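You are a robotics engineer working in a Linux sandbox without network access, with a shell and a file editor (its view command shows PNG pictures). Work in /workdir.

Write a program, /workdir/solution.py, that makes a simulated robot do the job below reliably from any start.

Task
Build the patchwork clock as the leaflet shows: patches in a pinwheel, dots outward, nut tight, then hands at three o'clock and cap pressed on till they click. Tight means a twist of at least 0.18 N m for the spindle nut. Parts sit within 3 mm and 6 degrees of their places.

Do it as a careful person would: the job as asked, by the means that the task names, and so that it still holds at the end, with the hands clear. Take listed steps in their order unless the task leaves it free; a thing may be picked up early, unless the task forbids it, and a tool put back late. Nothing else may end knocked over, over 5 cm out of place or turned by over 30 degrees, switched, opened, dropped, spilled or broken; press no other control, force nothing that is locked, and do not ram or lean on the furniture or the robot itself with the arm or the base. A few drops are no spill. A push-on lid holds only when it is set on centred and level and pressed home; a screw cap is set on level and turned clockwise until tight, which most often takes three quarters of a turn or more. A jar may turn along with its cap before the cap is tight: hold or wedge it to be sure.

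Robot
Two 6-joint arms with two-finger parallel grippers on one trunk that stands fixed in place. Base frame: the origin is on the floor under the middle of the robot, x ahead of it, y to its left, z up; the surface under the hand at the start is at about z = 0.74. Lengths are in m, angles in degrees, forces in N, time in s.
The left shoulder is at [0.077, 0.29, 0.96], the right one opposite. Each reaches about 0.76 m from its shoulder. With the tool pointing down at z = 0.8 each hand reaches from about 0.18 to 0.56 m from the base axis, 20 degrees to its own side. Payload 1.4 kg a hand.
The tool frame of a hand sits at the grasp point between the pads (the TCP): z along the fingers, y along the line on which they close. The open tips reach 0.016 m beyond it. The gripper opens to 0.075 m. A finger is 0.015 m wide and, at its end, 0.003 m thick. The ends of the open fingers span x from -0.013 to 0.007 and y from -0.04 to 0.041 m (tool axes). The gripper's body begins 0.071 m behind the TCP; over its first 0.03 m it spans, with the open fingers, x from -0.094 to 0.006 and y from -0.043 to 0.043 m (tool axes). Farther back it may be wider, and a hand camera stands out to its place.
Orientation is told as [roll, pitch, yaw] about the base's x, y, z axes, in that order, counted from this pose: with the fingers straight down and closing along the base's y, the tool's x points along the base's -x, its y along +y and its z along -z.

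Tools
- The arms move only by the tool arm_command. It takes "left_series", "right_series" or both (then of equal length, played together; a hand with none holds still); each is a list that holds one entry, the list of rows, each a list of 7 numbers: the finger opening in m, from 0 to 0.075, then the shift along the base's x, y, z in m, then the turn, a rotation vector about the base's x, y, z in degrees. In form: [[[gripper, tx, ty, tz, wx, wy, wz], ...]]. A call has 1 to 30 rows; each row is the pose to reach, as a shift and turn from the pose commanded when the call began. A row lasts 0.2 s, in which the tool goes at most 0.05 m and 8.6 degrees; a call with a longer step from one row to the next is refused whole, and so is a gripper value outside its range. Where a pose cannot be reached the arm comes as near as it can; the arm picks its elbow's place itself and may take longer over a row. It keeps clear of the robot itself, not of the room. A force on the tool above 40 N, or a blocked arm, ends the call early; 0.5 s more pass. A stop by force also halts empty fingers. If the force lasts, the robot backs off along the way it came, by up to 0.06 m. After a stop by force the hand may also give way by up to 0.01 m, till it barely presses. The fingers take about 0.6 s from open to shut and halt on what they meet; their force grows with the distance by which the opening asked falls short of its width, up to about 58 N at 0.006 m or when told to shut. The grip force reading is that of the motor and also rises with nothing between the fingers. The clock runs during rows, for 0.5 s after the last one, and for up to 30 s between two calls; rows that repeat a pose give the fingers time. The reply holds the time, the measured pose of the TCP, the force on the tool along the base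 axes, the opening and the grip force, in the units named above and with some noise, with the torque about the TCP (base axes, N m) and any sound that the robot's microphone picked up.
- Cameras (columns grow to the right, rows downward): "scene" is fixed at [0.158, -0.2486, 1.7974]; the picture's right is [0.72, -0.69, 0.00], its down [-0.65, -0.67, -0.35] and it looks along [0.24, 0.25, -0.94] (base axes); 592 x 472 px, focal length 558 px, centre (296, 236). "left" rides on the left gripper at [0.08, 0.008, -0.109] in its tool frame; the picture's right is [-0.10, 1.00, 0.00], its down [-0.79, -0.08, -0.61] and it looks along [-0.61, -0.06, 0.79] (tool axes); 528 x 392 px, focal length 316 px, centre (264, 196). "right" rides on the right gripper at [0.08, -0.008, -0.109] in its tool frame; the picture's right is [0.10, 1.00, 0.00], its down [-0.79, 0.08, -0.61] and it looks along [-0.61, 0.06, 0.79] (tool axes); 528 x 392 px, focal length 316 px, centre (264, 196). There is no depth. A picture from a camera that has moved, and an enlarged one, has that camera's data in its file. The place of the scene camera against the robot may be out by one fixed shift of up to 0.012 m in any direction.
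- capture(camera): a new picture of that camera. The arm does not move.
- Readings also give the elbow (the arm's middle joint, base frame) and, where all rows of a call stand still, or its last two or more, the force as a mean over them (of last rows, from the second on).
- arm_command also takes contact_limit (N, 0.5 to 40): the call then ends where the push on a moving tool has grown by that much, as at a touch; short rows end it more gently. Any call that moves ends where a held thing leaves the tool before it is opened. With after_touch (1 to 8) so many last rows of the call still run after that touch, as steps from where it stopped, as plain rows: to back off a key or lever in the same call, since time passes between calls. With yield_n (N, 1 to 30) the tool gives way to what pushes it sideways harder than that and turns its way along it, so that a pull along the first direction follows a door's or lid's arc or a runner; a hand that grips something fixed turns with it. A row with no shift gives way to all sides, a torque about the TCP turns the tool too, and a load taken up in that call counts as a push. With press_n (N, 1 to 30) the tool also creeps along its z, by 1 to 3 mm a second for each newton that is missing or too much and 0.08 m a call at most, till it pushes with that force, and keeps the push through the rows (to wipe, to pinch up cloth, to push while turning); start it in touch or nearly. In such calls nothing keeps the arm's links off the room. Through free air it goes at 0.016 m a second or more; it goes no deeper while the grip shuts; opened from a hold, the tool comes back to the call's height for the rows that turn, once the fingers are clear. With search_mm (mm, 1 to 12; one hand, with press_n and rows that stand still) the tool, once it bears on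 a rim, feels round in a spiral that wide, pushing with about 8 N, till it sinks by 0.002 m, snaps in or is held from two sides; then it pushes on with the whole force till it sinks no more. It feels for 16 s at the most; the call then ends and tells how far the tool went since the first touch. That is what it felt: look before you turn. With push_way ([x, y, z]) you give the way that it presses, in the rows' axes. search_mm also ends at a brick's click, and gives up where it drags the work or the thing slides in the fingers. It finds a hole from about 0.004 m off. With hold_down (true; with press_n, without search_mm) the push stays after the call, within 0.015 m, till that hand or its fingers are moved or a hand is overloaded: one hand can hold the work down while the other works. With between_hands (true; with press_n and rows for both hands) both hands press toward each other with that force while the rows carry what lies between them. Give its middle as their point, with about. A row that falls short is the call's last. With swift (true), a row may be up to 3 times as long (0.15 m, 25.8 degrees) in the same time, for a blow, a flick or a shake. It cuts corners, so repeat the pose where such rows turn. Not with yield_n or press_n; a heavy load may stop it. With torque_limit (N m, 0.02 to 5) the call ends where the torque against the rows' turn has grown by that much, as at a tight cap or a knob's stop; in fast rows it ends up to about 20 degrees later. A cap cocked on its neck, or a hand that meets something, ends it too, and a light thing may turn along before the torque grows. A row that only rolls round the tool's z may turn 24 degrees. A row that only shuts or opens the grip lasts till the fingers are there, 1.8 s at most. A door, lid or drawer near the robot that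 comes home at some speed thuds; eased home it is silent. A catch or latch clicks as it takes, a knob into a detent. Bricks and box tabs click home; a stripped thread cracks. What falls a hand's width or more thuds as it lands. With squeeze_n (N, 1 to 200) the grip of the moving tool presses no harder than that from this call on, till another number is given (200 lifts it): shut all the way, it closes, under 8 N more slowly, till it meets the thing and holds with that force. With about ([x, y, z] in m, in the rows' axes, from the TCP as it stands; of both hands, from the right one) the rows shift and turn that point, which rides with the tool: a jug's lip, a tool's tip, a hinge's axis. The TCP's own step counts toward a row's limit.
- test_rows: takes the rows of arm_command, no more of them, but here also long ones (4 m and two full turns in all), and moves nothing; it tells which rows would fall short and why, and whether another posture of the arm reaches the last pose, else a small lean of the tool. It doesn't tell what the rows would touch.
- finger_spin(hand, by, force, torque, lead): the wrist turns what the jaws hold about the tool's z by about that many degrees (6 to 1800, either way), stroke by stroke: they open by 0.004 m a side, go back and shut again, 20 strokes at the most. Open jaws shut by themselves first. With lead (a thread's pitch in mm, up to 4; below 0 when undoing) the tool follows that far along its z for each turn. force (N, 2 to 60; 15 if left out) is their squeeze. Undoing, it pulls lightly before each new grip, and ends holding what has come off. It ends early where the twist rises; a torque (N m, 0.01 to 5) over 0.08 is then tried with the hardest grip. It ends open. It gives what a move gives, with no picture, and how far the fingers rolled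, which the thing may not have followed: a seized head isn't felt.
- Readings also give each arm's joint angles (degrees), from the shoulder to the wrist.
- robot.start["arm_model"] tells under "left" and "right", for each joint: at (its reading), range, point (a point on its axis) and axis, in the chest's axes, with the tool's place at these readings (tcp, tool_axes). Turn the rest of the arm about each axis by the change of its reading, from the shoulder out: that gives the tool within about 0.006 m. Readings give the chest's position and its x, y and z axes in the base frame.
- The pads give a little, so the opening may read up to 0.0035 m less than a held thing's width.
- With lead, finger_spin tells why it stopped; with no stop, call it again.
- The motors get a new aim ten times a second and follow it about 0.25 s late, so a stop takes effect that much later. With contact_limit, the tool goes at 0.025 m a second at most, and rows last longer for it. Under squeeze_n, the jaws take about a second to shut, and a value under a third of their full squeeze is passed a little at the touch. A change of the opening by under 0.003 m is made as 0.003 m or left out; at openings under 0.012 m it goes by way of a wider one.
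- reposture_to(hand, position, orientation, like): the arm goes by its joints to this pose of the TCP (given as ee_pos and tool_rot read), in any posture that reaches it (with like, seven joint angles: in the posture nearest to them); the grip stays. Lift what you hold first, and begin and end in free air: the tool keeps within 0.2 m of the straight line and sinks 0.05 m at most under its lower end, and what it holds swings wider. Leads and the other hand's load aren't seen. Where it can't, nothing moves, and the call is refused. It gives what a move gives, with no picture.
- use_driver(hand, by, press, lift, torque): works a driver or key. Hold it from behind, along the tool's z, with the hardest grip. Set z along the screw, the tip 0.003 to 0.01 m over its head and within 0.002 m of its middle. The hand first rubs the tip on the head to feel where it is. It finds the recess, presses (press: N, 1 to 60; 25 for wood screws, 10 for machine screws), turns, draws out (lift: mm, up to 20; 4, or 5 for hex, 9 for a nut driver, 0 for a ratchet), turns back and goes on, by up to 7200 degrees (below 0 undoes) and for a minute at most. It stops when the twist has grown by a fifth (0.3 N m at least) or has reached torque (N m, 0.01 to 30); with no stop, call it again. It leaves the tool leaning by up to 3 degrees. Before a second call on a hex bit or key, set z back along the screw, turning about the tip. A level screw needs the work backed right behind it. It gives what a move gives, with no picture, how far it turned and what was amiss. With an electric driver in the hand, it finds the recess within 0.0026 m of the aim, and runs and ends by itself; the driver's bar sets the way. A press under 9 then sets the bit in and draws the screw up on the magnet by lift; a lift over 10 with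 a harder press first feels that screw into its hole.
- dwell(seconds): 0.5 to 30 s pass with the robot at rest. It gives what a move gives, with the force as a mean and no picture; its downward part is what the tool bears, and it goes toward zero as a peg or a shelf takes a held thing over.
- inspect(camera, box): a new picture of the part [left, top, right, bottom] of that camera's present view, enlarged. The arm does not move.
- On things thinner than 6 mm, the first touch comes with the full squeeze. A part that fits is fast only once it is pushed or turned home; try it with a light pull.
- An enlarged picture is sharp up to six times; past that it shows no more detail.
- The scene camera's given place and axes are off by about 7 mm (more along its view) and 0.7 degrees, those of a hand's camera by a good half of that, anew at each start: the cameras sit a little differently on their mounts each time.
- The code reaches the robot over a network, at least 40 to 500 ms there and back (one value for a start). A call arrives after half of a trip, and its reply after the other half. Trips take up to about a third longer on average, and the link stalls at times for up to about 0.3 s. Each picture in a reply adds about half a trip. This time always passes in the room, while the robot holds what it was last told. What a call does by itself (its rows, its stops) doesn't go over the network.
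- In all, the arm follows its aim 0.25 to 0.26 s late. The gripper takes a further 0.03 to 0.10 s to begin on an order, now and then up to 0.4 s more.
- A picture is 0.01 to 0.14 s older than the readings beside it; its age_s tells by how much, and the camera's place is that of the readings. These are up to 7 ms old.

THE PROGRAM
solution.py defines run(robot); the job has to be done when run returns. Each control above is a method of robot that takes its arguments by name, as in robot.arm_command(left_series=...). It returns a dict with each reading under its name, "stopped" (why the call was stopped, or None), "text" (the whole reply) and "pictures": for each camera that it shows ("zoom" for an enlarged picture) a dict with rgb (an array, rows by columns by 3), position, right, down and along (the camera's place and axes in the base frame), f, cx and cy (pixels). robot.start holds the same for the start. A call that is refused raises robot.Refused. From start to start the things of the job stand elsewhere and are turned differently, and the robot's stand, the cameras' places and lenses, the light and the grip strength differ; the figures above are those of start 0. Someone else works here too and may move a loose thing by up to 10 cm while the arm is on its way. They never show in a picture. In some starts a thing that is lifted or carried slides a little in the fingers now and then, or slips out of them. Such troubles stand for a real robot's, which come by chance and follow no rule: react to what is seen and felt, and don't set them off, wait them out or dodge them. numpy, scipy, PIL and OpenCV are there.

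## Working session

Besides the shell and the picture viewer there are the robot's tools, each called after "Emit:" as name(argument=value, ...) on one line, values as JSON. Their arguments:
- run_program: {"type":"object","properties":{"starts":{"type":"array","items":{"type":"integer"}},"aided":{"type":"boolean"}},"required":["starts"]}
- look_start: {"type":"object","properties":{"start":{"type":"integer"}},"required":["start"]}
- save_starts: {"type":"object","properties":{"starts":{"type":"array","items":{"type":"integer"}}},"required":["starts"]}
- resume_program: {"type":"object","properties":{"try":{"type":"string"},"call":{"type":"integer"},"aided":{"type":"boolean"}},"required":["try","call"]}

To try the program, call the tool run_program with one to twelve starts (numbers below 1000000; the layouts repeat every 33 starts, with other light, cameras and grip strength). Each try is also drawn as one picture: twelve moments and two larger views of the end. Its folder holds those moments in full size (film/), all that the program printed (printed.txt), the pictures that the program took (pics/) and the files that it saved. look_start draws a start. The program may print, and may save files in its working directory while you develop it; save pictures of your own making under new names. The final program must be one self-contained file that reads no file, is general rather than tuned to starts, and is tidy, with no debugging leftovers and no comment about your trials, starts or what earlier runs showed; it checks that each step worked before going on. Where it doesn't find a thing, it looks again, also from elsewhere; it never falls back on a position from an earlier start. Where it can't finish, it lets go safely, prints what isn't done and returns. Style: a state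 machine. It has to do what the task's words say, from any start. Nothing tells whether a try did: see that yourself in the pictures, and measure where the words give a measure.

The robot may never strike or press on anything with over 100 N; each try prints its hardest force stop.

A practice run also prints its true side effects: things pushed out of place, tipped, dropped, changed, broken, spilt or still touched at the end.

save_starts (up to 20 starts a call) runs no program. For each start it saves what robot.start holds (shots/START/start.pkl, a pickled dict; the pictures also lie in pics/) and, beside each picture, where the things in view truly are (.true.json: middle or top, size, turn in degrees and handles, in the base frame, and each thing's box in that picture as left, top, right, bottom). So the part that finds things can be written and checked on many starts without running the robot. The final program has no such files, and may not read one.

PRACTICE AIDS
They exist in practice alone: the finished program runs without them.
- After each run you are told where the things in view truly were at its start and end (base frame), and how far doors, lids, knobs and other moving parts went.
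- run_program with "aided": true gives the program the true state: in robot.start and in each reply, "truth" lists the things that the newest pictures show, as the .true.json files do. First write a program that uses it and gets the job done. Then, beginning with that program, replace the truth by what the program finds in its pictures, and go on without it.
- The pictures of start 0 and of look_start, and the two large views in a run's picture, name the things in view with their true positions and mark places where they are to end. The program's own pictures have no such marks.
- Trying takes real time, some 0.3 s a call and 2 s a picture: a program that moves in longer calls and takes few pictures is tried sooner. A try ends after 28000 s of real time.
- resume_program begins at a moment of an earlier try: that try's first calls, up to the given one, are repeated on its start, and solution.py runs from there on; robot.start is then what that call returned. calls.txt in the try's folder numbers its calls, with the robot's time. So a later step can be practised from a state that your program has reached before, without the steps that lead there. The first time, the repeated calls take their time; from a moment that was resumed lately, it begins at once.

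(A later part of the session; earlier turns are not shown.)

Emit:
run_program(starts=[333,334,335,336,337,338,339,340,341,342,343,344])

```text
start 333: the program ran to its end; ended at 2391 s after 1695 calls; force stops 0; side effects: none; picture: runs/072_start333/film.png
truly, at the start (base frame, m): clock board middle [0.504, 0.044, 0.782], turned -99.0 degrees; clock patch middle [0.415, 0.215, 0.758], turned 0.0 degrees; clock patch middle [0.415, 0.315, 0.758], turned -90.0 degrees; clock patch middle [0.561, 0.211, 0.758], turned -113.0 degrees; clock patch middle [0.496, 0.34, 0.758], turned -106.0 degrees; hour strip middle [0.566, -0.09, 0.753], turned 48.0 degrees; hour strip middle [0.55, -0.152, 0.753], turned -90.0 degrees; hour strip middle [0.55, -0.208, 0.753], turned -90.0 degrees; hour strip middle [0.576, -0.257, 0.753], turned -97.0 degrees; centre square middle [0.475, -0.134, 0.755], turned -40.0 degrees; spindle nut middle [0.46, -0.18, 0.75], turned 180.0 degrees; hour hand middle [0.416, -0.108, 0.754], turned 45.0 degrees; minute hand middle [0.355, -0.235, 0.745], turned 93.0 degrees; spindle cap middle [0.46, -0.25, 0.752], turned 180.0 degrees; patch board middle [0.465, 0.265, 0.743], turned -90.0 degrees; clock parts board middle [0.48, -0.18, 0.746], turned -90.0 degrees
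truly, at the end (base frame, m): clock board middle [0.502, 0.043, 0.782], turned -99.0 degrees; clock patch middle [0.537, 0.079, 0.776], turned -99.0 degrees; clock patch middle [0.524, -0.001, 0.776], turned 171.0 degrees; clock patch middle [0.444, 0.011, 0.776], turned 81.0 degrees; clock patch middle [0.457, 0.091, 0.776], turned -9.0 degrees; hour strip middle [0.484, 0.001, 0.775], turned 171.0 degrees; hour strip middle [0.45, 0.052, 0.771], turned 81.0 degrees; hour strip middle [0.497, 0.085, 0.771], turned -9.0 degrees; hour strip middle [0.53, 0.039, 0.771], turned -99.0 degrees; centre square middle [0.491, 0.046, 0.779], turned -10.0 degrees; spindle nut middle [0.49, 0.045, 0.792], turned 144.0 degrees; hour hand middle [0.488, 0.027, 0.803], turned -99.0 degrees; minute hand middle [0.52, 0.04, 0.813], turned -99.0 degrees; spindle cap middle [0.49, 0.045, 0.825], turned -85.0 degrees; patch board middle [0.465, 0.265, 0.743], turned -90.0 degrees; clock parts board middle [0.48, -0.18, 0.746], turned -90.0 degrees
Not done: strip 1.

start 334: the program ran to its end; ended at 1915 s after 1431 calls; force stops 0; side effects: none; picture: runs/072_start334/film.png
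truly, at the start (base frame, m): clock board middle [0.506, 0.156, 0.782], turned -90.0 degrees; clock patch middle [0.422, 0.314, 0.758], turned -28.0 degrees; clock patch middle [0.423, 0.448, 0.758], turned -69.0 degrees; clock patch middle [0.605, 0.317, 0.758], turned 49.0 degrees; clock patch middle [0.625, 0.43, 0.756], turned 113.0 degrees; hour strip middle [0.497, -0.083, 0.753], turned -109.0 degrees; hour strip middle [0.592, -0.057, 0.753], turned -93.0 degrees; hour strip middle [0.589, -0.113, 0.753], turned -93.0 degrees; hour strip middle [0.608, -0.177, 0.753], turned 149.0 degrees; centre square middle [0.483, 0.006, 0.755], turned -124.0 degrees; spindle nut middle [0.534, -0.131, 0.75], turned -6.0 degrees; hour hand middle [0.432, 0.008, 0.757], turned 92.0 degrees; minute hand middle [0.431, -0.144, 0.758], turned 94.0 degrees; spindle cap middle [0.497, -0.15, 0.752], turned 177.0 degrees; patch board middle [0.515, 0.365, 0.743], turned -90.0 degrees
truly, at the end (base frame, m): clock board middle [0.505, 0.156, 0.782], turned -90.0 degrees; clock patch middle [0.533, 0.196, 0.776], turned -90.0 degrees; clock patch middle [0.533, 0.115, 0.776], turned -180.0 degrees; clock patch middle [0.452, 0.116, 0.776], turned 90.0 degrees; clock patch middle [0.452, 0.196, 0.776], turned 0.0 degrees; hour strip middle [0.533, 0.156, 0.771], turned -90.0 degrees; hour strip middle [0.452, 0.156, 0.771], turned 90.0 degrees; hour strip middle [0.492, 0.196, 0.771], turned 0.0 degrees; hour strip middle [0.492, 0.115, 0.771], turned 180.0 degrees; centre square middle [0.492, 0.156, 0.779], turned -90.0 degrees; spindle nut middle [0.493, 0.156, 0.792], turned -146.0 degrees; hour hand middle [0.493, 0.137, 0.803], turned -90.0 degrees; minute hand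 middle [0.523, 0.156, 0.813], turned -90.0 degrees; spindle cap middle [0.493, 0.156, 0.825], turned 153.0 degrees; patch board middle [0.515, 0.365, 0.743], turned -90.0 degrees
The clock is built.

start 335: the program ran to its end; ended at 2183 s after 1345 calls; force stops 0; side effects: none; picture: runs/072_start335/film.png
truly, at the start (base frame, m): clock board middle [0.497, 0.107, 0.782], turned -92.0 degrees; clock patch middle [0.473, 0.285, 0.758], turned -32.0 degrees; clock patch middle [0.485, 0.433, 0.752], turned -106.0 degrees; clock patch middle [0.643, 0.269, 0.752], turned 165.0 degrees; clock patch middle [0.562, 0.3, 0.758], turned -173.0 degrees; hour strip middle [0.6, -0.046, 0.753], turned -90.0 degrees; hour strip middle [0.497, -0.068, 0.753], turned 131.0 degrees; hour strip middle [0.635, -0.175, 0.753], turned 156.0 degrees; hour strip middle [0.58, -0.237, 0.753], turned -83.0 degrees; centre square middle [0.478, -0.174, 0.755], turned -88.0 degrees; spindle nut middle [0.544, -0.125, 0.75], turned 27.0 degrees; hour hand middle [0.408, -0.089, 0.748], turned -87.0 degrees; minute hand middle [0.398, -0.174, 0.748], turned -154.0 degrees; spindle cap middle [0.51, -0.2, 0.752], turned 180.0 degrees; clock parts board middle [0.53, -0.13, 0.746], turned -90.0 degrees; patch board middle [0.515, 0.315, 0.743], turned -90.0 degrees
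truly, at the end (base frame, m): clock board middle [0.496, 0.107, 0.782], turned -92.0 degrees; clock patch middle [0.526, 0.146, 0.776], turned -92.0 degrees; clock patch middle [0.523, 0.065, 0.776], turned 178.0 degrees; clock patch middle [0.442, 0.068, 0.776], turned 88.0 degrees; clock patch middle [0.445, 0.149, 0.776], turned -2.0 degrees; hour strip middle [0.444, 0.109, 0.771], turned 88.0 degrees; hour strip middle [0.483, 0.067, 0.771], turned 178.0 degrees; hour strip middle [0.525, 0.106, 0.771], turned -92.0 degrees; hour strip middle [0.486, 0.148, 0.771], turned -2.0 degrees; centre square middle [0.484, 0.108, 0.779], turned -92.0 degrees; spindle nut middle [0.484, 0.108, 0.792], turned -102.0 degrees; hour hand middle [0.484, 0.089, 0.803], turned -92.0 degrees; minute hand middle [0.514, 0.107, 0.813], turned -92.0 degrees; spindle cap middle [0.484, 0.108, 0.825], turned 163.0 degrees; patch board middle [0.515, 0.315, 0.743], turned -90.0 degrees; clock parts board middle [0.53, -0.13, 0.746], turned -90.0 degrees
The clock is built.

start 336: the program ran to its end; ended at 2005 s after 1321 calls; force stops 0; side effects: none; picture: runs/072_start336/film.png
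truly, at the start (base frame, m): clock board middle [0.51, 0.055, 0.782], turned -93.0 degrees; clock patch middle [0.425, 0.229, 0.758], turned 139.0 degrees; clock patch middle [0.411, 0.336, 0.756], turned -81.0 degrees; clock patch middle [0.601, 0.195, 0.758], turned 152.0 degrees; clock patch middle [0.558, 0.279, 0.758], turned -13.0 degrees; hour strip middle [0.624, -0.098, 0.753], turned -105.0 degrees; hour strip middle [0.568, -0.099, 0.753], turned 177.0 degrees; hour strip middle [0.618, -0.171, 0.753], turned 18.0 degrees; hour strip middle [0.546, -0.268, 0.753], turned 134.0 degrees; centre square middle [0.562, -0.205, 0.755], turned -78.0 degrees; spindle nut middle [0.498, -0.155, 0.75], turned 82.0 degrees; hour hand middle [0.435, -0.114, 0.757], turned -90.0 degrees; minute hand middle [0.364, -0.244, 0.744], turned -168.0 degrees; spindle cap middle [0.491, -0.282, 0.752], turned -78.0 degrees; clock parts board middle [0.53, -0.18, 0.746], turned -90.0 degrees; patch board middle [0.519, 0.268, 0.743], turned -89.0 degrees
truly, at the end (base frame, m): clock board middle [0.511, 0.057, 0.782], turned -94.0 degrees; clock patch middle [0.543, 0.095, 0.776], turned -94.0 degrees; clock patch middle [0.537, 0.014, 0.776], turned 176.0 degrees; clock patch middle [0.456, 0.02, 0.776], turned 86.0 degrees; clock patch middle [0.462, 0.101, 0.776], turned -4.0 degrees; hour strip middle [0.459, 0.061, 0.771], turned 86.0 degrees; hour strip middle [0.502, 0.098, 0.771], turned -4.0 degrees; hour strip middle [0.54, 0.055, 0.771], turned -94.0 degrees; hour strip middle [0.496, 0.017, 0.771], turned 176.0 degrees; centre square middle [0.499, 0.058, 0.779], turned -4.0 degrees; spindle nut middle [0.499, 0.058, 0.792], turned 106.0 degrees; hour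 hand middle [0.498, 0.039, 0.803], turned -94.0 degrees; minute hand middle [0.529, 0.056, 0.813], turned -94.0 degrees; spindle cap middle [0.499, 0.058, 0.825], turned -80.0 degrees; patch board middle [0.519, 0.268, 0.743], turned -89.0 degrees; clock parts board middle [0.53, -0.18, 0.746], turned -90.0 degrees
While in state 'pick': the left arm was stopped: stopped in row 8 (left hand): the held thing left the tool; the commanded pose is now the measured one
The clock is built.

start 337: the program ran to its end; ended at 2192 s after 1301 calls; force stops 0; side effects: none; picture: runs/072_start337/film.png
truly, at the start (base frame, m): clock board middle [0.49, 0.052, 0.782], turned -82.0 degrees; clock patch middle [0.456, 0.204, 0.758], turned -132.0 degrees; clock patch middle [0.43, 0.304, 0.758], turned -27.0 degrees; clock patch middle [0.645, 0.223, 0.752], turned -48.0 degrees; clock patch middle [0.633, 0.309, 0.752], turned 86.0 degrees; hour strip middle [0.629, -0.086, 0.753], turned -59.0 degrees; hour strip middle [0.6, -0.152, 0.753], turned -90.0 degrees; hour strip middle [0.6, -0.208, 0.753], turned -90.0 degrees; hour strip middle [0.584, -0.29, 0.753], turned 20.0 degrees; centre square middle [0.49, -0.283, 0.755], turned -165.0 degrees; spindle nut middle [0.49, -0.199, 0.75], turned -17.0 degrees; hour hand middle [0.449, -0.158, 0.757], turned -176.0 degrees; minute hand middle [0.44, -0.207, 0.759], turned 68.0 degrees; spindle cap middle [0.53, -0.244, 0.752], turned 18.0 degrees; patch board middle [0.515, 0.265, 0.743], turned -90.0 degrees; clock parts board middle [0.53, -0.18, 0.746], turned -90.0 degrees
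truly, at the end (base frame, m): clock board middle [0.487, 0.05, 0.782], turned -83.0 degrees; clock patch middle [0.51, 0.094, 0.776], turned -83.0 degrees; clock patch middle [0.52, 0.014, 0.776], turned -173.0 degrees; clock patch middle [0.44, 0.003, 0.776], turned 97.0 degrees; clock patch middle [0.43, 0.084, 0.776], turned 7.0 degrees; hour strip middle [0.435, 0.044, 0.771], turned 97.0 degrees; hour strip middle [0.47, 0.089, 0.771], turned 7.0 degrees; hour strip middle [0.515, 0.054, 0.771], turned -83.0 degrees; hour strip middle [0.48, 0.009, 0.771], turned -173.0 degrees; centre square middle [0.475, 0.049, 0.779], turned -171.0 degrees; spindle nut middle [0.475, 0.049, 0.792], turned -34.0 degrees; hour hand middle [0.477, 0.031, 0.803], turned -83.0 degrees; minute hand middle [0.505, 0.053, 0.813], turned -83.0 degrees; spindle cap middle [0.475, 0.049, 0.825], turned 67.0 degrees; patch board middle [0.514, 0.265, 0.743], turned -90.0 degrees; clock parts board middle [0.53, -0.18, 0.746], turned -90.0 degrees
The clock is built.

start 338: the program ran to its end; ended at 1666 s after 1247 calls; force stops 0; side effects: none; picture: runs/072_start338/film.png
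truly, at the start (base frame, m): clock board middle [0.45, 0.156, 0.782], turned -93.0 degrees; clock patch middle [0.369, 0.337, 0.758], turned 115.0 degrees; clock patch middle [0.584, 0.356, 0.752], turned -7.0 degrees; clock patch middle [0.548, 0.453, 0.758], turned 80.0 degrees; hour strip middle [0.355, 0.04, 0.748], turned 124.0 degrees; hour strip middle [0.55, -0.052, 0.753], turned -90.0 degrees; hour strip middle [0.578, 0.023, 0.753], turned -19.0 degrees; hour strip middle [0.536, -0.185, 0.753], turned 145.0 degrees; centre square middle [0.495, 0.025, 0.755], turned 88.0 degrees; spindle nut middle [0.439, -0.071, 0.75], turned 147.0 degrees; hour hand middle [0.361, -0.022, 0.753], turned 163.0 degrees; minute hand middle [0.399, -0.121, 0.757], turned -98.0 degrees; spindle cap middle [0.46, -0.15, 0.752], turned 180.0 degrees; patch board middle [0.465, 0.365, 0.743], turned -90.0 degrees; clock parts board middle [0.48, -0.08, 0.746], turned -90.0 degrees
truly, at the end (base frame, m): clock board middle [0.45, 0.157, 0.782], turned -93.0 degrees; clock patch middle [0.481, 0.196, 0.776], turned -93.0 degrees; clock patch middle [0.476, 0.115, 0.776], turned 177.0 degrees; clock patch middle [0.395, 0.12, 0.776], turned 87.0 degrees; clock patch middle [0.4, 0.201, 0.776], turned -4.0 degrees; hour strip middle [0.478, 0.155, 0.771], turned -93.0 degrees; hour strip middle [0.398, 0.16, 0.771], turned 87.0 degrees; hour strip middle [0.436, 0.117, 0.771], turned 176.0 degrees; hour strip middle [0.44, 0.198, 0.771], turned -3.0 degrees; centre square middle [0.438, 0.158, 0.779], turned 87.0 degrees; spindle nut middle [0.438, 0.158, 0.792], turned 162.0 degrees; hour hand middle [0.437, 0.139, 0.803], turned -93.0 degrees; minute hand middle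 [0.468, 0.156, 0.813], turned -93.0 degrees; spindle cap middle [0.438, 0.158, 0.825], turned 164.0 degrees; patch board middle [0.465, 0.365, 0.743], turned -90.0 degrees; clock parts board middle [0.48, -0.08, 0.746], turned -90.0 degrees
The clock is built.

start 339: the program ran to its end; ended at 1948 s after 1396 calls; force stops 0; side effects: none; picture: runs/072_start339/film.png
truly, at the start (base frame, m): clock board middle [0.479, 0.061, 0.782], turned -87.0 degrees; clock patch middle [0.415, 0.215, 0.758], turned 0.0 degrees; clock patch middle [0.404, 0.394, 0.752], turned -71.0 degrees; clock patch middle [0.571, 0.204, 0.757], turned -58.0 degrees; clock patch middle [0.546, 0.36, 0.758], turned -29.0 degrees; hour strip middle [0.55, -0.096, 0.753], turned -90.0 degrees; hour strip middle [0.55, -0.152, 0.753], turned -90.0 degrees; hour strip middle [0.421, -0.244, 0.753], turned -10.0 degrees; hour strip middle [0.585, -0.275, 0.753], turned 179.0 degrees; centre square middle [0.46, -0.11, 0.755], turned -90.0 degrees; spindle nut middle [0.462, -0.154, 0.75], turned 83.0 degrees; hour hand middle [0.415, -0.07, 0.752], turned -93.0 degrees; minute hand middle [0.276, -0.186, 0.744], turned 58.0 degrees; spindle cap middle [0.487, -0.23, 0.752], turned -133.0 degrees; clock parts board middle [0.48, -0.18, 0.746], turned -90.0 degrees; patch board middle [0.465, 0.265, 0.743], turned -90.0 degrees
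truly, at the end (base frame, m): clock board middle [0.479, 0.06, 0.782], turned -87.0 degrees; clock patch middle [0.505, 0.102, 0.776], turned -87.0 degrees; clock patch middle [0.509, 0.021, 0.776], turned -177.0 degrees; clock patch middle [0.428, 0.018, 0.776], turned 93.0 degrees; clock patch middle [0.425, 0.099, 0.776], turned 3.0 degrees; hour strip middle [0.426, 0.058, 0.771], turned 93.0 degrees; hour strip middle [0.465, 0.1, 0.771], turned 2.0 degrees; hour strip middle [0.469, 0.019, 0.771], turned -177.0 degrees; hour strip middle [0.507, 0.062, 0.771], turned -87.0 degrees; centre square middle [0.467, 0.059, 0.779], turned -89.0 degrees; spindle nut middle [0.467, 0.06, 0.792], turned 76.0 degrees; hour hand middle [0.468, 0.041, 0.803], turned -87.0 degrees; minute hand middle [0.497, 0.061, 0.813], turned -88.0 degrees; spindle cap middle [0.467, 0.06, 0.825], turned -93.0 degrees; patch board middle [0.465, 0.265, 0.743], turned -90.0 degrees; clock parts board middle [0.48, -0.18, 0.746], turned -90.0 degrees
While in state 'bring': the left arm was stopped: stopped in row 6 (left hand): the held thing left the tool; the commanded pose is now the measured one
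The clock is built.

start 340: the program ran to its end; ended at 1582 s after 1244 calls; force stops 0; side effects: none; picture: runs/072_start340/film.png
truly, at the start (base frame, m): clock board middle [0.455, -0.002, 0.782], turned -85.0 degrees; clock patch middle [0.387, 0.178, 0.758], turned -153.0 degrees; clock patch middle [0.402, 0.328, 0.756], turned 136.0 degrees; clock patch middle [0.54, 0.166, 0.758], turned 83.0 degrees; clock patch middle [0.509, 0.308, 0.758], turned 104.0 degrees; hour strip middle [0.55, -0.146, 0.753], turned -90.0 degrees; hour strip middle [0.55, -0.202, 0.753], turned -90.0 degrees; hour strip middle [0.475, -0.126, 0.753], turned 109.0 degrees; hour strip middle [0.507, -0.252, 0.753], turned -57.0 degrees; centre square middle [0.481, -0.185, 0.755], turned -87.0 degrees; spindle nut middle [0.449, -0.239, 0.75], turned -83.0 degrees; hour hand middle [0.384, -0.151, 0.757], turned 42.0 degrees; minute hand middle [0.299, -0.269, 0.744], turned 79.0 degrees; spindle cap middle [0.451, -0.279, 0.752], turned -9.0 degrees; clock parts board middle [0.48, -0.23, 0.746], turned -90.0 degrees; patch board middle [0.454, 0.221, 0.743], turned -83.0 degrees
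truly, at the end (base frame, m): clock board middle [0.453, -0.003, 0.782], turned -85.0 degrees; clock patch middle [0.478, 0.04, 0.776], turned -85.0 degrees; clock patch middle [0.485, -0.041, 0.776], turned -175.0 degrees; clock patch middle [0.404, -0.047, 0.776], turned 95.0 degrees; clock patch middle [0.398, 0.034, 0.776], turned 5.0 degrees; hour strip middle [0.438, 0.037, 0.771], turned 5.0 degrees; hour strip middle [0.445, -0.044, 0.771], turned -176.0 degrees; hour strip middle [0.401, -0.007, 0.771], turned 94.0 degrees; hour strip middle [0.482, 0.0, 0.771], turned -85.0 degrees; centre square middle [0.441, -0.003, 0.779], turned -87.0 degrees; spindle nut middle [0.441, -0.004, 0.792], turned 26.0 degrees; hour hand middle [0.443, -0.022, 0.803], turned -85.0 degrees; minute hand middle [0.471, -0.002, 0.813], turned -86.0 degrees; spindle cap middle [0.441, -0.004, 0.825], turned 126.0 degrees; patch board middle [0.454, 0.221, 0.743], turned -83.0 degrees; clock parts board middle [0.48, -0.23, 0.746], turned -90.0 degrees
The clock is built.

start 341: the program ran to its end; ended at 1882 s after 1354 calls; force stops 0; side effects: none; picture: runs/072_start341/film.png
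truly, at the start (base frame, m): clock board middle [0.46, 0.047, 0.782], turned -87.0 degrees; clock patch middle [0.378, 0.197, 0.758], turned 148.0 degrees; clock patch middle [0.369, 0.346, 0.758], turned -76.0 degrees; clock patch middle [0.522, 0.19, 0.758], turned 20.0 degrees; clock patch middle [0.539, 0.28, 0.758], turned 76.0 degrees; hour strip middle [0.432, -0.248, 0.753], turned -161.0 degrees; hour strip middle [0.587, -0.107, 0.753], turned -153.0 degrees; hour strip middle [0.492, -0.114, 0.753], turned 14.0 degrees; hour strip middle [0.55, -0.264, 0.753], turned -90.0 degrees; centre square middle [0.429, -0.114, 0.755], turned 175.0 degrees; spindle nut middle [0.46, -0.18, 0.75], turned 180.0 degrees; hour hand middle [0.385, -0.114, 0.757], turned -90.0 degrees; minute hand middle [0.243, -0.215, 0.744], turned -132.0 degrees; spindle cap middle [0.478, -0.239, 0.752], turned 16.0 degrees; patch board middle [0.444, 0.264, 0.743], turned -99.0 degrees; clock parts board middle [0.48, -0.18, 0.746], turned -90.0 degrees
truly, at the end (base frame, m): clock board middle [0.46, 0.046, 0.782], turned -87.0 degrees; clock patch middle [0.486, 0.087, 0.776], turned -87.0 degrees; clock patch middle [0.49, 0.007, 0.776], turned -177.0 degrees; clock patch middle [0.41, 0.003, 0.776], turned 93.0 degrees; clock patch middle [0.405, 0.083, 0.776], turned 3.0 degrees; hour strip middle [0.446, 0.085, 0.771], turned 3.0 degrees; hour strip middle [0.408, 0.043, 0.771], turned 93.0 degrees; hour strip middle [0.45, 0.005, 0.771], turned -177.0 degrees; hour strip middle [0.488, 0.047, 0.771], turned -87.0 degrees; centre square middle [0.448, 0.045, 0.779], turned -178.0 degrees; spindle nut middle [0.448, 0.045, 0.792], turned -148.0 degrees; hour hand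 middle [0.449, 0.027, 0.803], turned -87.0 degrees; minute hand middle [0.478, 0.047, 0.813], turned -87.0 degrees; spindle cap middle [0.448, 0.045, 0.825], turned 63.0 degrees; patch board middle [0.444, 0.264, 0.743], turned -99.0 degrees; clock parts board middle [0.48, -0.18, 0.746], turned -90.0 degrees
While in state 'bring': the left arm was stopped: stopped in row 13 (left hand): the held thing left the tool; the commanded pose is now the measured one
While in state 'pick': the right arm was stopped: stopped in row 7 (right hand): the held thing left the tool; the commanded pose is now the measured one
The clock is built.

start 342: the program ran to its end; ended at 1800 s after 1174 calls; force stops 0; side effects: none; picture: runs/072_start342/film.png
truly, at the start (base frame, m): clock board middle [0.45, 0.05, 0.782], turned -91.0 degrees; clock patch middle [0.413, 0.246, 0.758], turned -19.0 degrees; clock patch middle [0.282, 0.303, 0.752], turned -89.0 degrees; clock patch middle [0.548, 0.205, 0.758], turned 117.0 degrees; clock patch middle [0.518, 0.325, 0.758], turned 93.0 degrees; hour strip middle [0.532, -0.146, 0.753], turned 38.0 degrees; hour strip middle [0.584, -0.266, 0.753], turned -178.0 degrees; hour strip middle [0.55, -0.208, 0.753], turned -90.0 degrees; hour strip middle [0.526, -0.267, 0.753], turned 131.0 degrees; centre square middle [0.437, -0.078, 0.755], turned -98.0 degrees; spindle nut middle [0.473, -0.161, 0.75], turned 15.0 degrees; hour hand middle [0.385, -0.114, 0.757], turned -90.0 degrees; minute hand middle [0.34, -0.239, 0.745], turned 148.0 degrees; spindle cap middle [0.454, -0.231, 0.752], turned -70.0 degrees; clock parts board middle [0.48, -0.18, 0.746], turned -90.0 degrees; patch board middle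 [0.456, 0.262, 0.743], turned -95.0 degrees
truly, at the end (base frame, m): clock board middle [0.356, 0.036, 0.782], turned -79.0 degrees; clock patch middle [0.376, 0.082, 0.776], turned -79.0 degrees; clock patch middle [0.392, 0.002, 0.776], turned -169.0 degrees; clock patch middle [0.313, -0.014, 0.776], turned 102.0 degrees; clock patch middle [0.296, 0.065, 0.776], turned 12.0 degrees; hour strip middle [0.352, -0.006, 0.771], turned -168.0 degrees; hour strip middle [0.336, 0.073, 0.771], turned 11.0 degrees; hour strip middle [0.384, 0.042, 0.771], turned -79.0 degrees; hour strip middle [0.304, 0.026, 0.771], turned 101.0 degrees; centre square middle [0.344, 0.034, 0.779], turned 9.0 degrees; spindle nut middle [0.344, 0.034, 0.792], turned -149.0 degrees; hour hand middle [0.348, 0.015, 0.803], turned -79.0 degrees; minute hand middle [0.374, 0.039, 0.813], turned -79.0 degrees; spindle cap middle [0.344, 0.034, 0.825], turned 109.0 degrees; patch board middle [0.456, 0.262, 0.743], turned -95.0 degrees; clock parts board middle [0.48, -0.18, 0.746], turned -90.0 degrees
While in state 'calibrate': the views of the clock do not agree
The clock is built.

start 343: the program ran to its end; ended at 1786 s after 1297 calls; force stops 0; side effects: none; picture: runs/072_start343/film.png
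truly, at the start (base frame, m): clock board middle [0.441, 0.057, 0.782], turned -88.0 degrees; clock patch middle [0.416, 0.195, 0.758], turned 171.0 degrees; clock patch middle [0.384, 0.371, 0.757], turned 23.0 degrees; clock patch middle [0.538, 0.247, 0.758], turned 175.0 degrees; clock patch middle [0.577, 0.358, 0.755], turned 94.0 degrees; hour strip middle [0.548, -0.102, 0.753], turned -86.0 degrees; hour strip middle [0.545, -0.165, 0.753], turned -61.0 degrees; hour strip middle [0.556, -0.214, 0.753], turned -86.0 degrees; hour strip middle [0.56, -0.27, 0.753], turned -86.0 degrees; centre square middle [0.47, -0.093, 0.755], turned 126.0 degrees; spindle nut middle [0.48, -0.182, 0.75], turned 46.0 degrees; hour hand middle [0.358, -0.111, 0.75], turned -121.0 degrees; minute hand middle [0.401, -0.231, 0.758], turned 103.0 degrees; spindle cap middle [0.492, -0.28, 0.752], turned -119.0 degrees; patch board middle [0.465, 0.265, 0.743], turned -90.0 degrees; clock parts board middle [0.484, -0.191, 0.746], turned -86.0 degrees
truly, at the end (base frame, m): clock board middle [0.439, 0.055, 0.782], turned -88.0 degrees; clock patch middle [0.466, 0.097, 0.776], turned -88.0 degrees; clock patch middle [0.469, 0.016, 0.776], turned -178.0 degrees; clock patch middle [0.388, 0.012, 0.776], turned 92.0 degrees; clock patch middle [0.385, 0.093, 0.776], turned 2.0 degrees; hour strip middle [0.468, 0.056, 0.771], turned -88.0 degrees; hour strip middle [0.387, 0.053, 0.771], turned 92.0 degrees; hour strip middle [0.426, 0.095, 0.771], turned 2.0 degrees; hour strip middle [0.429, 0.014, 0.771], turned -178.0 degrees; centre square middle [0.427, 0.054, 0.779], turned -178.0 degrees; spindle nut middle [0.427, 0.054, 0.792], turned 66.0 degrees; hour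 hand middle [0.428, 0.036, 0.803], turned -87.0 degrees; minute hand middle [0.457, 0.056, 0.813], turned -88.0 degrees; spindle cap middle [0.427, 0.054, 0.825], turned -75.0 degrees; patch board middle [0.465, 0.265, 0.743], turned -90.0 degrees; clock parts board middle [0.484, -0.191, 0.746], turned -86.0 degrees
While in state 'bring': the left arm was stopped: stopped in row 7 (left hand): the held thing left the tool; the commanded pose is now the measured one
The clock is built.

start 344: the program ran to its end; ended at 1872 s after 1181 calls; force stops 0; side effects: none; picture: runs/072_start344/film.png
truly, at the start (base frame, m): clock board middle [0.476, 0.039, 0.782], turned -91.0 degrees; clock patch middle [0.404, 0.189, 0.758], turned 71.0 degrees; clock patch middle [0.369, 0.327, 0.758], turned 102.0 degrees; clock patch middle [0.503, 0.184, 0.758], turned -145.0 degrees; clock patch middle [0.545, 0.352, 0.758], turned 51.0 degrees; hour strip middle [0.559, -0.117, 0.753], turned -92.0 degrees; hour strip middle [0.558, -0.173, 0.753], turned -92.0 degrees; hour strip middle [0.556, -0.229, 0.753], turned -92.0 degrees; hour strip middle [0.554, -0.285, 0.753], turned -92.0 degrees; centre square middle [0.505, -0.113, 0.755], turned -75.0 degrees; spindle nut middle [0.467, -0.198, 0.75], turned 178.0 degrees; hour hand middle [0.431, -0.132, 0.75], turned -91.0 degrees; minute hand middle [0.289, -0.222, 0.744], turned 80.0 degrees; spindle cap middle [0.451, -0.279, 0.752], turned -38.0 degrees; patch board middle [0.465, 0.265, 0.743], turned -90.0 degrees; clock parts board middle [0.487, -0.199, 0.746], turned -92.0 degrees
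truly, at the end (base frame, m): clock board middle [0.475, 0.037, 0.782], turned -91.0 degrees; clock patch middle [0.504, 0.078, 0.776], turned -91.0 degrees; clock patch middle [0.503, -0.003, 0.776], turned 179.0 degrees; clock patch middle [0.422, -0.002, 0.776], turned 89.0 degrees; clock patch middle [0.423, 0.079, 0.776], turned -1.0 degrees; hour strip middle [0.464, 0.078, 0.771], turned -1.0 degrees; hour strip middle [0.504, 0.037, 0.771], turned -91.0 degrees; hour strip middle [0.423, 0.039, 0.771], turned 89.0 degrees; hour strip middle [0.462, -0.003, 0.771], turned 179.0 degrees; centre square middle [0.464, 0.037, 0.779], turned -92.0 degrees; spindle nut middle [0.463, 0.038, 0.792], turned 174.0 degrees; hour hand middle [0.463, 0.019, 0.803], turned -91.0 degrees; minute hand middle [0.493, 0.037, 0.813], turned -91.0 degrees; spindle cap middle [0.463, 0.038, 0.825], turned -65.0 degrees; patch board middle [0.465, 0.265, 0.743], turned -90.0 degrees; clock parts board middle [0.487, -0.199, 0.746], turned -92.0 degrees
The clock is built.
```

View /workdir/runs/072_start333/film.png

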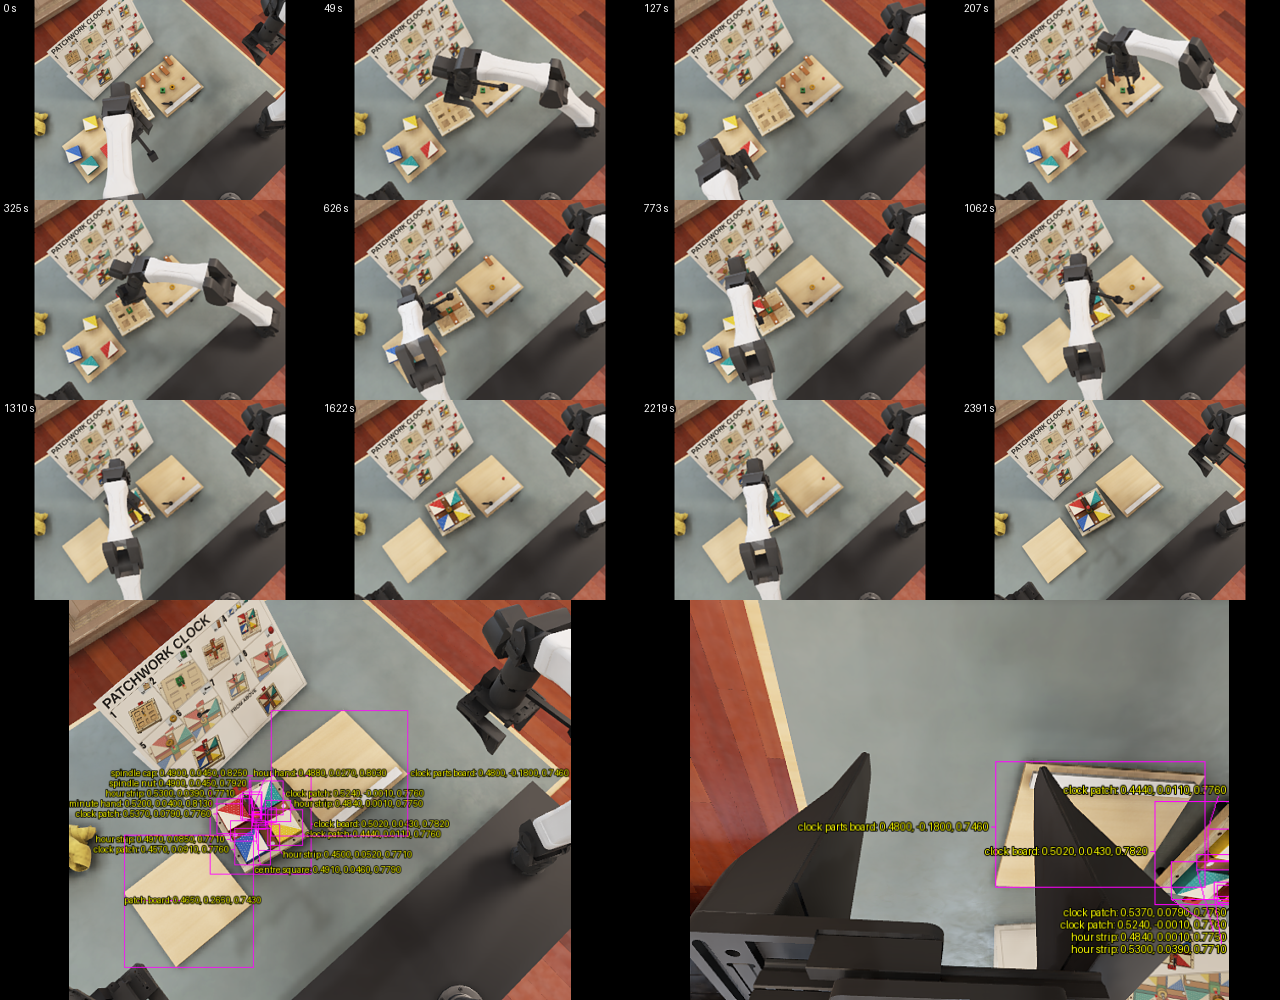

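```bash
cd /workdir && ls runs/072_start333 && cat runs/072_start333/printed.txt && ls runs/072_start333/pics | wc -l && ls runs/072_start333/pics | head -8 && head -5 runs/072_start333/calls.txt | cut -c1-300 && ls dev | head -150 && cat src/trace_dev.py
```

```text
calls.txt
film
film.png
pics
printed.txt
solution.py
Not done: strip 1.
1516
000_left.json
000_left.png
000_right.json
000_right.png
000_scene.json
000_scene.png
009_left.json
009_left.png
1 0.9 s reposture_to
2 4.8 s arm_command
3 5.6 s reposture_to
4 7.5 s arm_command
5 11.3 s arm_command
__pycache__
aimoff.py
base.py
build.py
cal.py
cal2.py
cal3.py
capv.py
cpl.py
devsol.py
dm.py
dv.py
ed.py
k1.pkl
k1.py
k2.py
k3.pkl
k3.py
k4.py
k5.py
k6.py
k7.py
m1.png
m2.png
m3.png
mont.py
mv.py
nutx.py
o1.txt
o2.txt
pick.py
picl.py
picof.py
plot.py
rng.py
rs
s1.py
show.py
show2.py
sol_055.py
sol_062.py
sol_069.py
sol_072.py
spv.py
src_028
st.py
stub_309.py
stub_drop.py
stub_full.py
stub_res.py
t1.py
t10.py
t11.py
t12.py
t13.py
t2.py
t3.py
t4.py
t5.py
t6.py
t7.py
t8.py
t9.py
tr
trace.txt
tum.py
v1.py
v2.py
vis.py
when.py
why.py
why2.py
import numpy as np, cv2, os, time, pickle
np.set_printoptions(precision=2,suppress=True,linewidth=250)
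TR={'f':None,'calls':0,'t':0,'n':0,'truth':{},'skip':()}
KEYS=set(['stopped','text','time_s','chest position','chest axes','pictures','arm_model','truth']+[a+b for a in('left_','right_') for b in('ee_pos','tool_rot','ft_force','ft_torque','grip_width','finger_force','joint angles','elbow')])
def note(*a):
    if TR['f'] is None: TR['f']=open('trace.txt','w',buffering=1)
    print(f"[{TR['calls']}]",*[f'{x:.2f}' if isinstance(x,float) else x for x in a],file=TR['f'])
def heard(arm,reply):
    TR['t']=reply.get('time_s')
    for k in reply:
        if k not in KEYS: KEYS.add(k);note('   KEY',k,str(reply[k])[:100])
    for l in reply['text'].split('\n'):
        if l and not l.startswith(('left_','right_','time_s','chest','left joints allow','right joints allow')): note('   TEXT',l[:400])
def show(tag,*fits,view=None):
    if not TR.get('pics'): return
    v=view or fits[0].view;im=v.rgb.copy()
    for k,f in enumerate(fits):
        e=f.edges
        for u,q,d in zip(e.pixels,e.quality,e.offset):
            im[int(round(u[1])),int(round(u[0]))]=c=(0,255,255) if q>.15 and abs(d)<1.5*f.noise else (255,0,255)
            if v.f>400: cv2.circle(im,tuple(int(x) for x in np.rint(u*8)),5,c,-1,cv2.LINE_AA,3)
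    t=f"{TR['calls']} {tag} "+' '.join(f'{f.score:.2f}' for f in fits)
    cv2.putText(im,t,(3,385),0,.5,(0,0,0),3);cv2.putText(im,t,(3,385),0,.5,(255,255,255))
    os.makedirs('dbg',exist_ok=True);TR['n']+=1
    cv2.imwrite(f"dbg/{TR['calls']:04d}_{TR['n']%100:02d}_{tag.replace(' ','-')}.jpg",im[...,::-1],[cv2.IMWRITE_JPEG_QUALITY,90,cv2.IMWRITE_JPEG_SAMPLING_FACTOR,cv2.IMWRITE_JPEG_SAMPLING_FACTOR_444])
def keep(tag,**kw):
    if not TR.get('pics'): return
    os.makedirs('keep',exist_ok=True)
    for k,v in kw.items():
        if hasattr(v,'rgb'): kw[k]=dict(rgb=v.rgb,f=v.f,cx=v.centre[0]+.5,cy=v.centre[1]+.5,camera=v.camera,gripper=[(h.corners,h.planes,h.black) for h in v.gripper],blockers=[(h.corners,h.planes,h.black) for h in v.blockers])
    pickle.dump(kw,open(f"keep/{TR['calls']:04d}_{tag.replace(' ','-')}.pkl",'wb'))
class Counted:
    def __init__(s,robot): s._r=robot;s.start=robot.start;s.Refused=robot.Refused
    def __getattr__(s,k):
        f=getattr(s._r,k)
        def g(**kw):
            TR['calls']+=1;r=f(**kw)
            for t in r.get('truth') or []: TR['truth'][t['name']]=t;TR.setdefault('all',{})[(t['name'],*np.round(t['centre'],2))]=t
            return r
        return g
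class _P(pickle.Pickler):
    def persistent_id(s,o): return 'robot' if isinstance(o,Counted) else None
def checkpoint(job,state):
    note('STATE',state.__name__,'t',TR['t'],'cpu',time.process_time())
    t=TR['truth']
    if job.bench.parts[0].attempts and all(k in t for k in('clock board','centre square')):
        y=float((t['centre square']['yaw']-t['clock board']['yaw']+45)%90-45)
        if y!=TR.get('sq'): TR['sq']=y;note('  TRUE square',y,'clock',t['clock board']['yaw'],job.part and job.part.name,'before',state.__name__)
    os.makedirs('ck',exist_ok=True)
    for a in job.arms: a.first_picture['rgb']=None
    with open(f"ck/{TR['calls']:04d}_{state.__name__}.pkl",'wb') as f: _P(f).dump(job)
    for a in job.arms: a.first_picture['rgb']=np.zeros((392,528,3),np.uint8)
    if TR.get('hook'): TR['hook'](job,state)
def restore(path,robot):
    class U(pickle.Unpickler):
        def persistent_load(s,i): return robot
    job=U(open(path,'rb')).load();n,st=os.path.basename(path)[:-4].split('_',1);TR['calls']=int(n)
    import e_world
    for a in job.arms: a.first_picture['rgb']=np.zeros((392,528,3),np.uint8)
    for p,q in zip(job.bench.parts,e_world.parts_in_order()):
        for k,v in vars(q).items():
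            if k in('shape','seats','tips','ledges','body','hub') or not hasattr(p,k): setattr(p,k,v)
    fresh=e_world.Bench()
    for k,v in vars(fresh).items():
        if k.endswith('shape') or not hasattr(job.bench,k): setattr(job.bench,k,v)
    if robot is not None:
        import g_job
        st0=robot.start;robot.start=pickle.load(open('/workdir/shots/0/start.pkl','rb'));j=g_job.Job(robot);robot.start=st0
        for o,n in [(job,j)]+list(zip(job.arms,j.arms)):
            for k,v in vars(n).items():
                if not hasattr(o,k): setattr(o,k,v)
    return job,getattr(job,st,None)
def dump_world(job):
    from a_geometry import yaw_of,tilt_of,apply
    for p in job.bench.parts:
        note('   ',p.name,*((apply(p.T,p.shape.middle),yaw_of(p.T),tilt_of(p.T)) if p.T is not None else ('missing',)))
def tell_choice(job,tag,c,T):
    if c.arm is None: return note(tag,'none')
    note(tag,c.arm.name,float(c.cost),'open',float(c.opening),c.T[:3,3],*(('q',c.arm.joints_for(T@c.T),'pitch',float(np.degrees(np.arctan2(-c.T[2,0],-c.T[2,2])))) if T is not None else ()))
def moved(kind,arm,q0,what,par,free):
    with open('moves.pkl','ab') as f: pickle.dump((TR['calls'],kind,arm.name,q0,what,arm.q,par,free,arm.force,arm.torque),f)
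```

```bash
cd /workdir && sed -n 305,462p src/g_job.py
```

```text
        """Searches the table for the part, beginning where it was last known to be."""
        part, bench = self.part, self.bench
        last = part.last_seen
        if last is None:
            last = bench.slabs[{"patch": 0, "hand": 2}.get(part.kind, 1)].T[:3, 3]
        grid = np.array(list(itertools.product((230, 360, 490, 620), (-450, -280, -100, 100, 280, 450))))
        grid = grid[np.argsort(norm(grid - last[:2], axis=1))]
        looks = [(last[:2], how) for how in SEARCH_VIEWS]
        looks += [(place, (300, swing)) for swing in (0, 45) for place in grid]
        for place, how in looks:
            if self.look_at(self.arm_for(place), (*place, TABLE + 10), *how):
                bench.scan(self.arm, part)
                if part.T is not None:
                    return self.verify
        print(f"The {part.name} is nowhere to be seen.")
        part.searches += 1
        return self.choose if part.searches < 3 else self.finish

    def verify(self):
        """Looks from other sides at a part whose sighting is doubtful."""
        part = self.part
        for how in SEARCH_VIEWS:
            place = apply(part.T, part.shape.middle)
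            if part.belief < FAIR and self.look_at(self.arm_for(place), place, *how):
                self.bench.identify(self.arm, place, [part], True)
        part.belief = max(part.belief, FAIR)
        return self.plan

    def plan(self):
        """Decides what has to be done with the part where it is."""
        part, bench = self.part, self.bench
        if self.review_due:
            return self.review
        if part is not bench.next_part():
            return self.choose
        seat = bench.seat_near(part)
        if seat is not None and not self.unconfirmed({part: seat}):
            part.T, part.seat = None, seat
            return self.choose
        if seat is not None and part.kind == "strip" and bench.seated("patch"):
            self.choice = Planner(bench, self.arms, part).tamping(seat)
            return self.tamp
        if part.kind == "nut" and bench.threaded(part, part.T) and part.T[2, 3] < bench.clock[2, 3] + 36:
            return self.regrip
        self.choice = Planner(bench, self.arms, part).first_grasp()
        tell_choice(self, "plan", self.choice, part.T)  #DEV
        if self.choice.arm:
            return self.approach
        self.choice = Planner(bench, self.arms, part).touching()
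        if self.choice.arm is None or bench.threaded(part, part.T):
            bench.doubt(part)
            raise Trouble(f"there is no way to take the {part.name}")
        return self.slide

    def slide(self):
        """Draws a part that cannot be taken where it lies to a better place, under the shut fingertips."""
        arm, part, tool = self.choice.arm, self.part, self.choice.T
        way = Planner(self.bench, self.arms, part).way_free()
        self.use(arm)
        arm.opening = WIDE_OPEN
        part.failed_grasps.append((arm.name, inv(part.T) @ tool))
        self.travel(arm.joints_for(shifted(tool, way_out(tool))))
        fit = self.bench.close_look(arm, part, part.T, 14, (6, 6))
        note("slide", arm.name, way, fit.score, fit.body_score, tool[:3, 2], arm.q, step_between(part.T, fit.in_room))  #DEV
        if min(fit.score, fit.body_score) < 0.6:
            self.bench.doubt(part)
            raise Trouble(f"the {part.name} is not where it was")
        tool = shifted(tool, apply(fit.in_room, part.hub) - apply(part.T, part.hub) + 5 * Z)
        arm.open_to(self.choice.opening)
        self.steer(lambda: self.tip_error(tool), (1.5, 1.5, 2, 4, 4, 4))
        arm.sink(arm.tips, 6, 4)
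        arm.rub(np.linspace(0, way, 13), arm.tips, 4)
        part.lose()
        self.rise()
        return self.choose

    def approach(self):
        """Hovers over the part and checks that it, and what lies round it, are where they were."""
        part, bench, choice = self.part, self.bench, self.choice
        arm, planned, tool = choice.arm, part.T, part.T @ choice.T
        self.use(arm)
        arm.opening = choice.opening if bench.over_clock(planned[:3, 3], 30) else WIDE_OPEN
        part.failed_grasps.append((arm.name, choice.T))
        self.travel(arm.joints_for(shifted(tool, way_out(tool))))
        fit = right_way_up(bench.close_look(arm, part, planned, 14, (6, 6)))
        if fit.score < 0.45 or fit.body_score < 0.3:
            bench.doubt(part)
            bench.scan(arm, part)
            self.rise()
            return self.choose
        self.sighted, threaded = part.turned_like(fit.in_room, planned), bench.threaded(part, planned)
        if bench.over_clock(planned[:3, 3]):
            self.see_clock()
            part.lies_at(bench.rested(part, self.as_mapped(self.sighted)))
            if bench.mistaken(part, part.T):
                bench.doubt(part)
                raise Trouble(f"another part was taken for the {part.name}")
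        else:
            bench.recheck_round(arm, part, self.sighted)
        change = step_between(planned, part.T)
        crowding, _ = Planner(bench, self.arms, part).room(part.T @ choice.T, width_across(part, choice.T),
                                                           way_out(tool))
        note("approach", fit.score, change, step_between(part.T, self.sighted), crowding)  #DEV
        moved_off = norm(change[:3]) > 10 or norm(change[3:]) > 12 or threaded != bench.threaded(part, part.T)
        if moved_off or crowding > choice.cost + 2:
            self.rise()
            return self.choose
        return self.pick

    def pick(self):
        """Lowers the open fingers round the part by sight, grips it and lifts it."""
        arm, part, grasp = self.arm, self.part, self.choice.T
        rise, R, threaded = way_out(part.T @ grasp), part.T[:3, :3], self.bench.threaded(part, part.T)
        hub = apply(self.sighted, part.hub)

        def goal(share):
            lying = rz(yaw_of(self.sighted @ inv(part.T))) @ R
            return shifted(pose(lying, apply(self.sighted, part.hub) - lying @ part.hub) @ grasp, rise * share)

        def measure(share):
            fit = self.bench.close_look(arm, part, self.sighted, 2, (2, 1.5))
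            if fit.score < 0.5:
                fit = self.bench.close_look(arm, part, self.sighted, 9 if share else 4)
            if fit.score > FAIR and angle(fit.in_room[:3, 2], R[:, 2]) > 25:
                raise Trouble(f"the {part.name} has tipped over")
            if fit.score > 0.4 and norm(apply(fit.in_room, part.hub) - hub) < 14:
                self.sighted = part.turned_like(fit.in_room, part.T)
            elif share:
                raise Trouble(f"the {part.name} is not where it was")
            return self.tip_error(goal(share))

        above = (apply(part.T, part.body)[:, 2].max() - apply(part.T @ grasp, 16 * Z)[2] + 7) / rise[2]
        arm.opening = self.choice.opening
        arm.line_to(goal(above))
        self.steer(lambda: measure(above), (1.5, 1.5, 3, 2, 2, 2))
        arm.line_to(goal(0.08), 6, free=False)
        self.steer(lambda: measure(0), (1, 1, 0.9, 2.5, 2.5, 1.5))
        self.held = part.clamped(inv(arm.tool) @ self.sighted, grasp[:3, 1])
        self.depth_error, self.misses = 0.0, 0
        part.lose()
        arm.grip(SQUEEZE)
        if threaded:
            self.choice = replace(self.choice, T=part.seats[0])
            self.see_held(4)
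            self.see_clock()
            return self.align
        part.fastenings = 0
        arm.line_to(shifted(arm.tool, 0.8 * rise), free=False)
        self.see_held(4)
        part.failed_grasps.pop()
        return self.carry

    def carry(self):
        """Decides from the way the part sits in the fingers whether it can go to its seat."""
        planner, grasp = Planner(self.bench, self.arms, self.part), inv(self.held)
        seating, detour = planner.seating(self.arm, grasp), RELAY_COST * (1 + self.part.relays)
        seating.cost += planner.unfitness(grasp)
        tell_choice(self, "seating", seating, None)  #DEV
```

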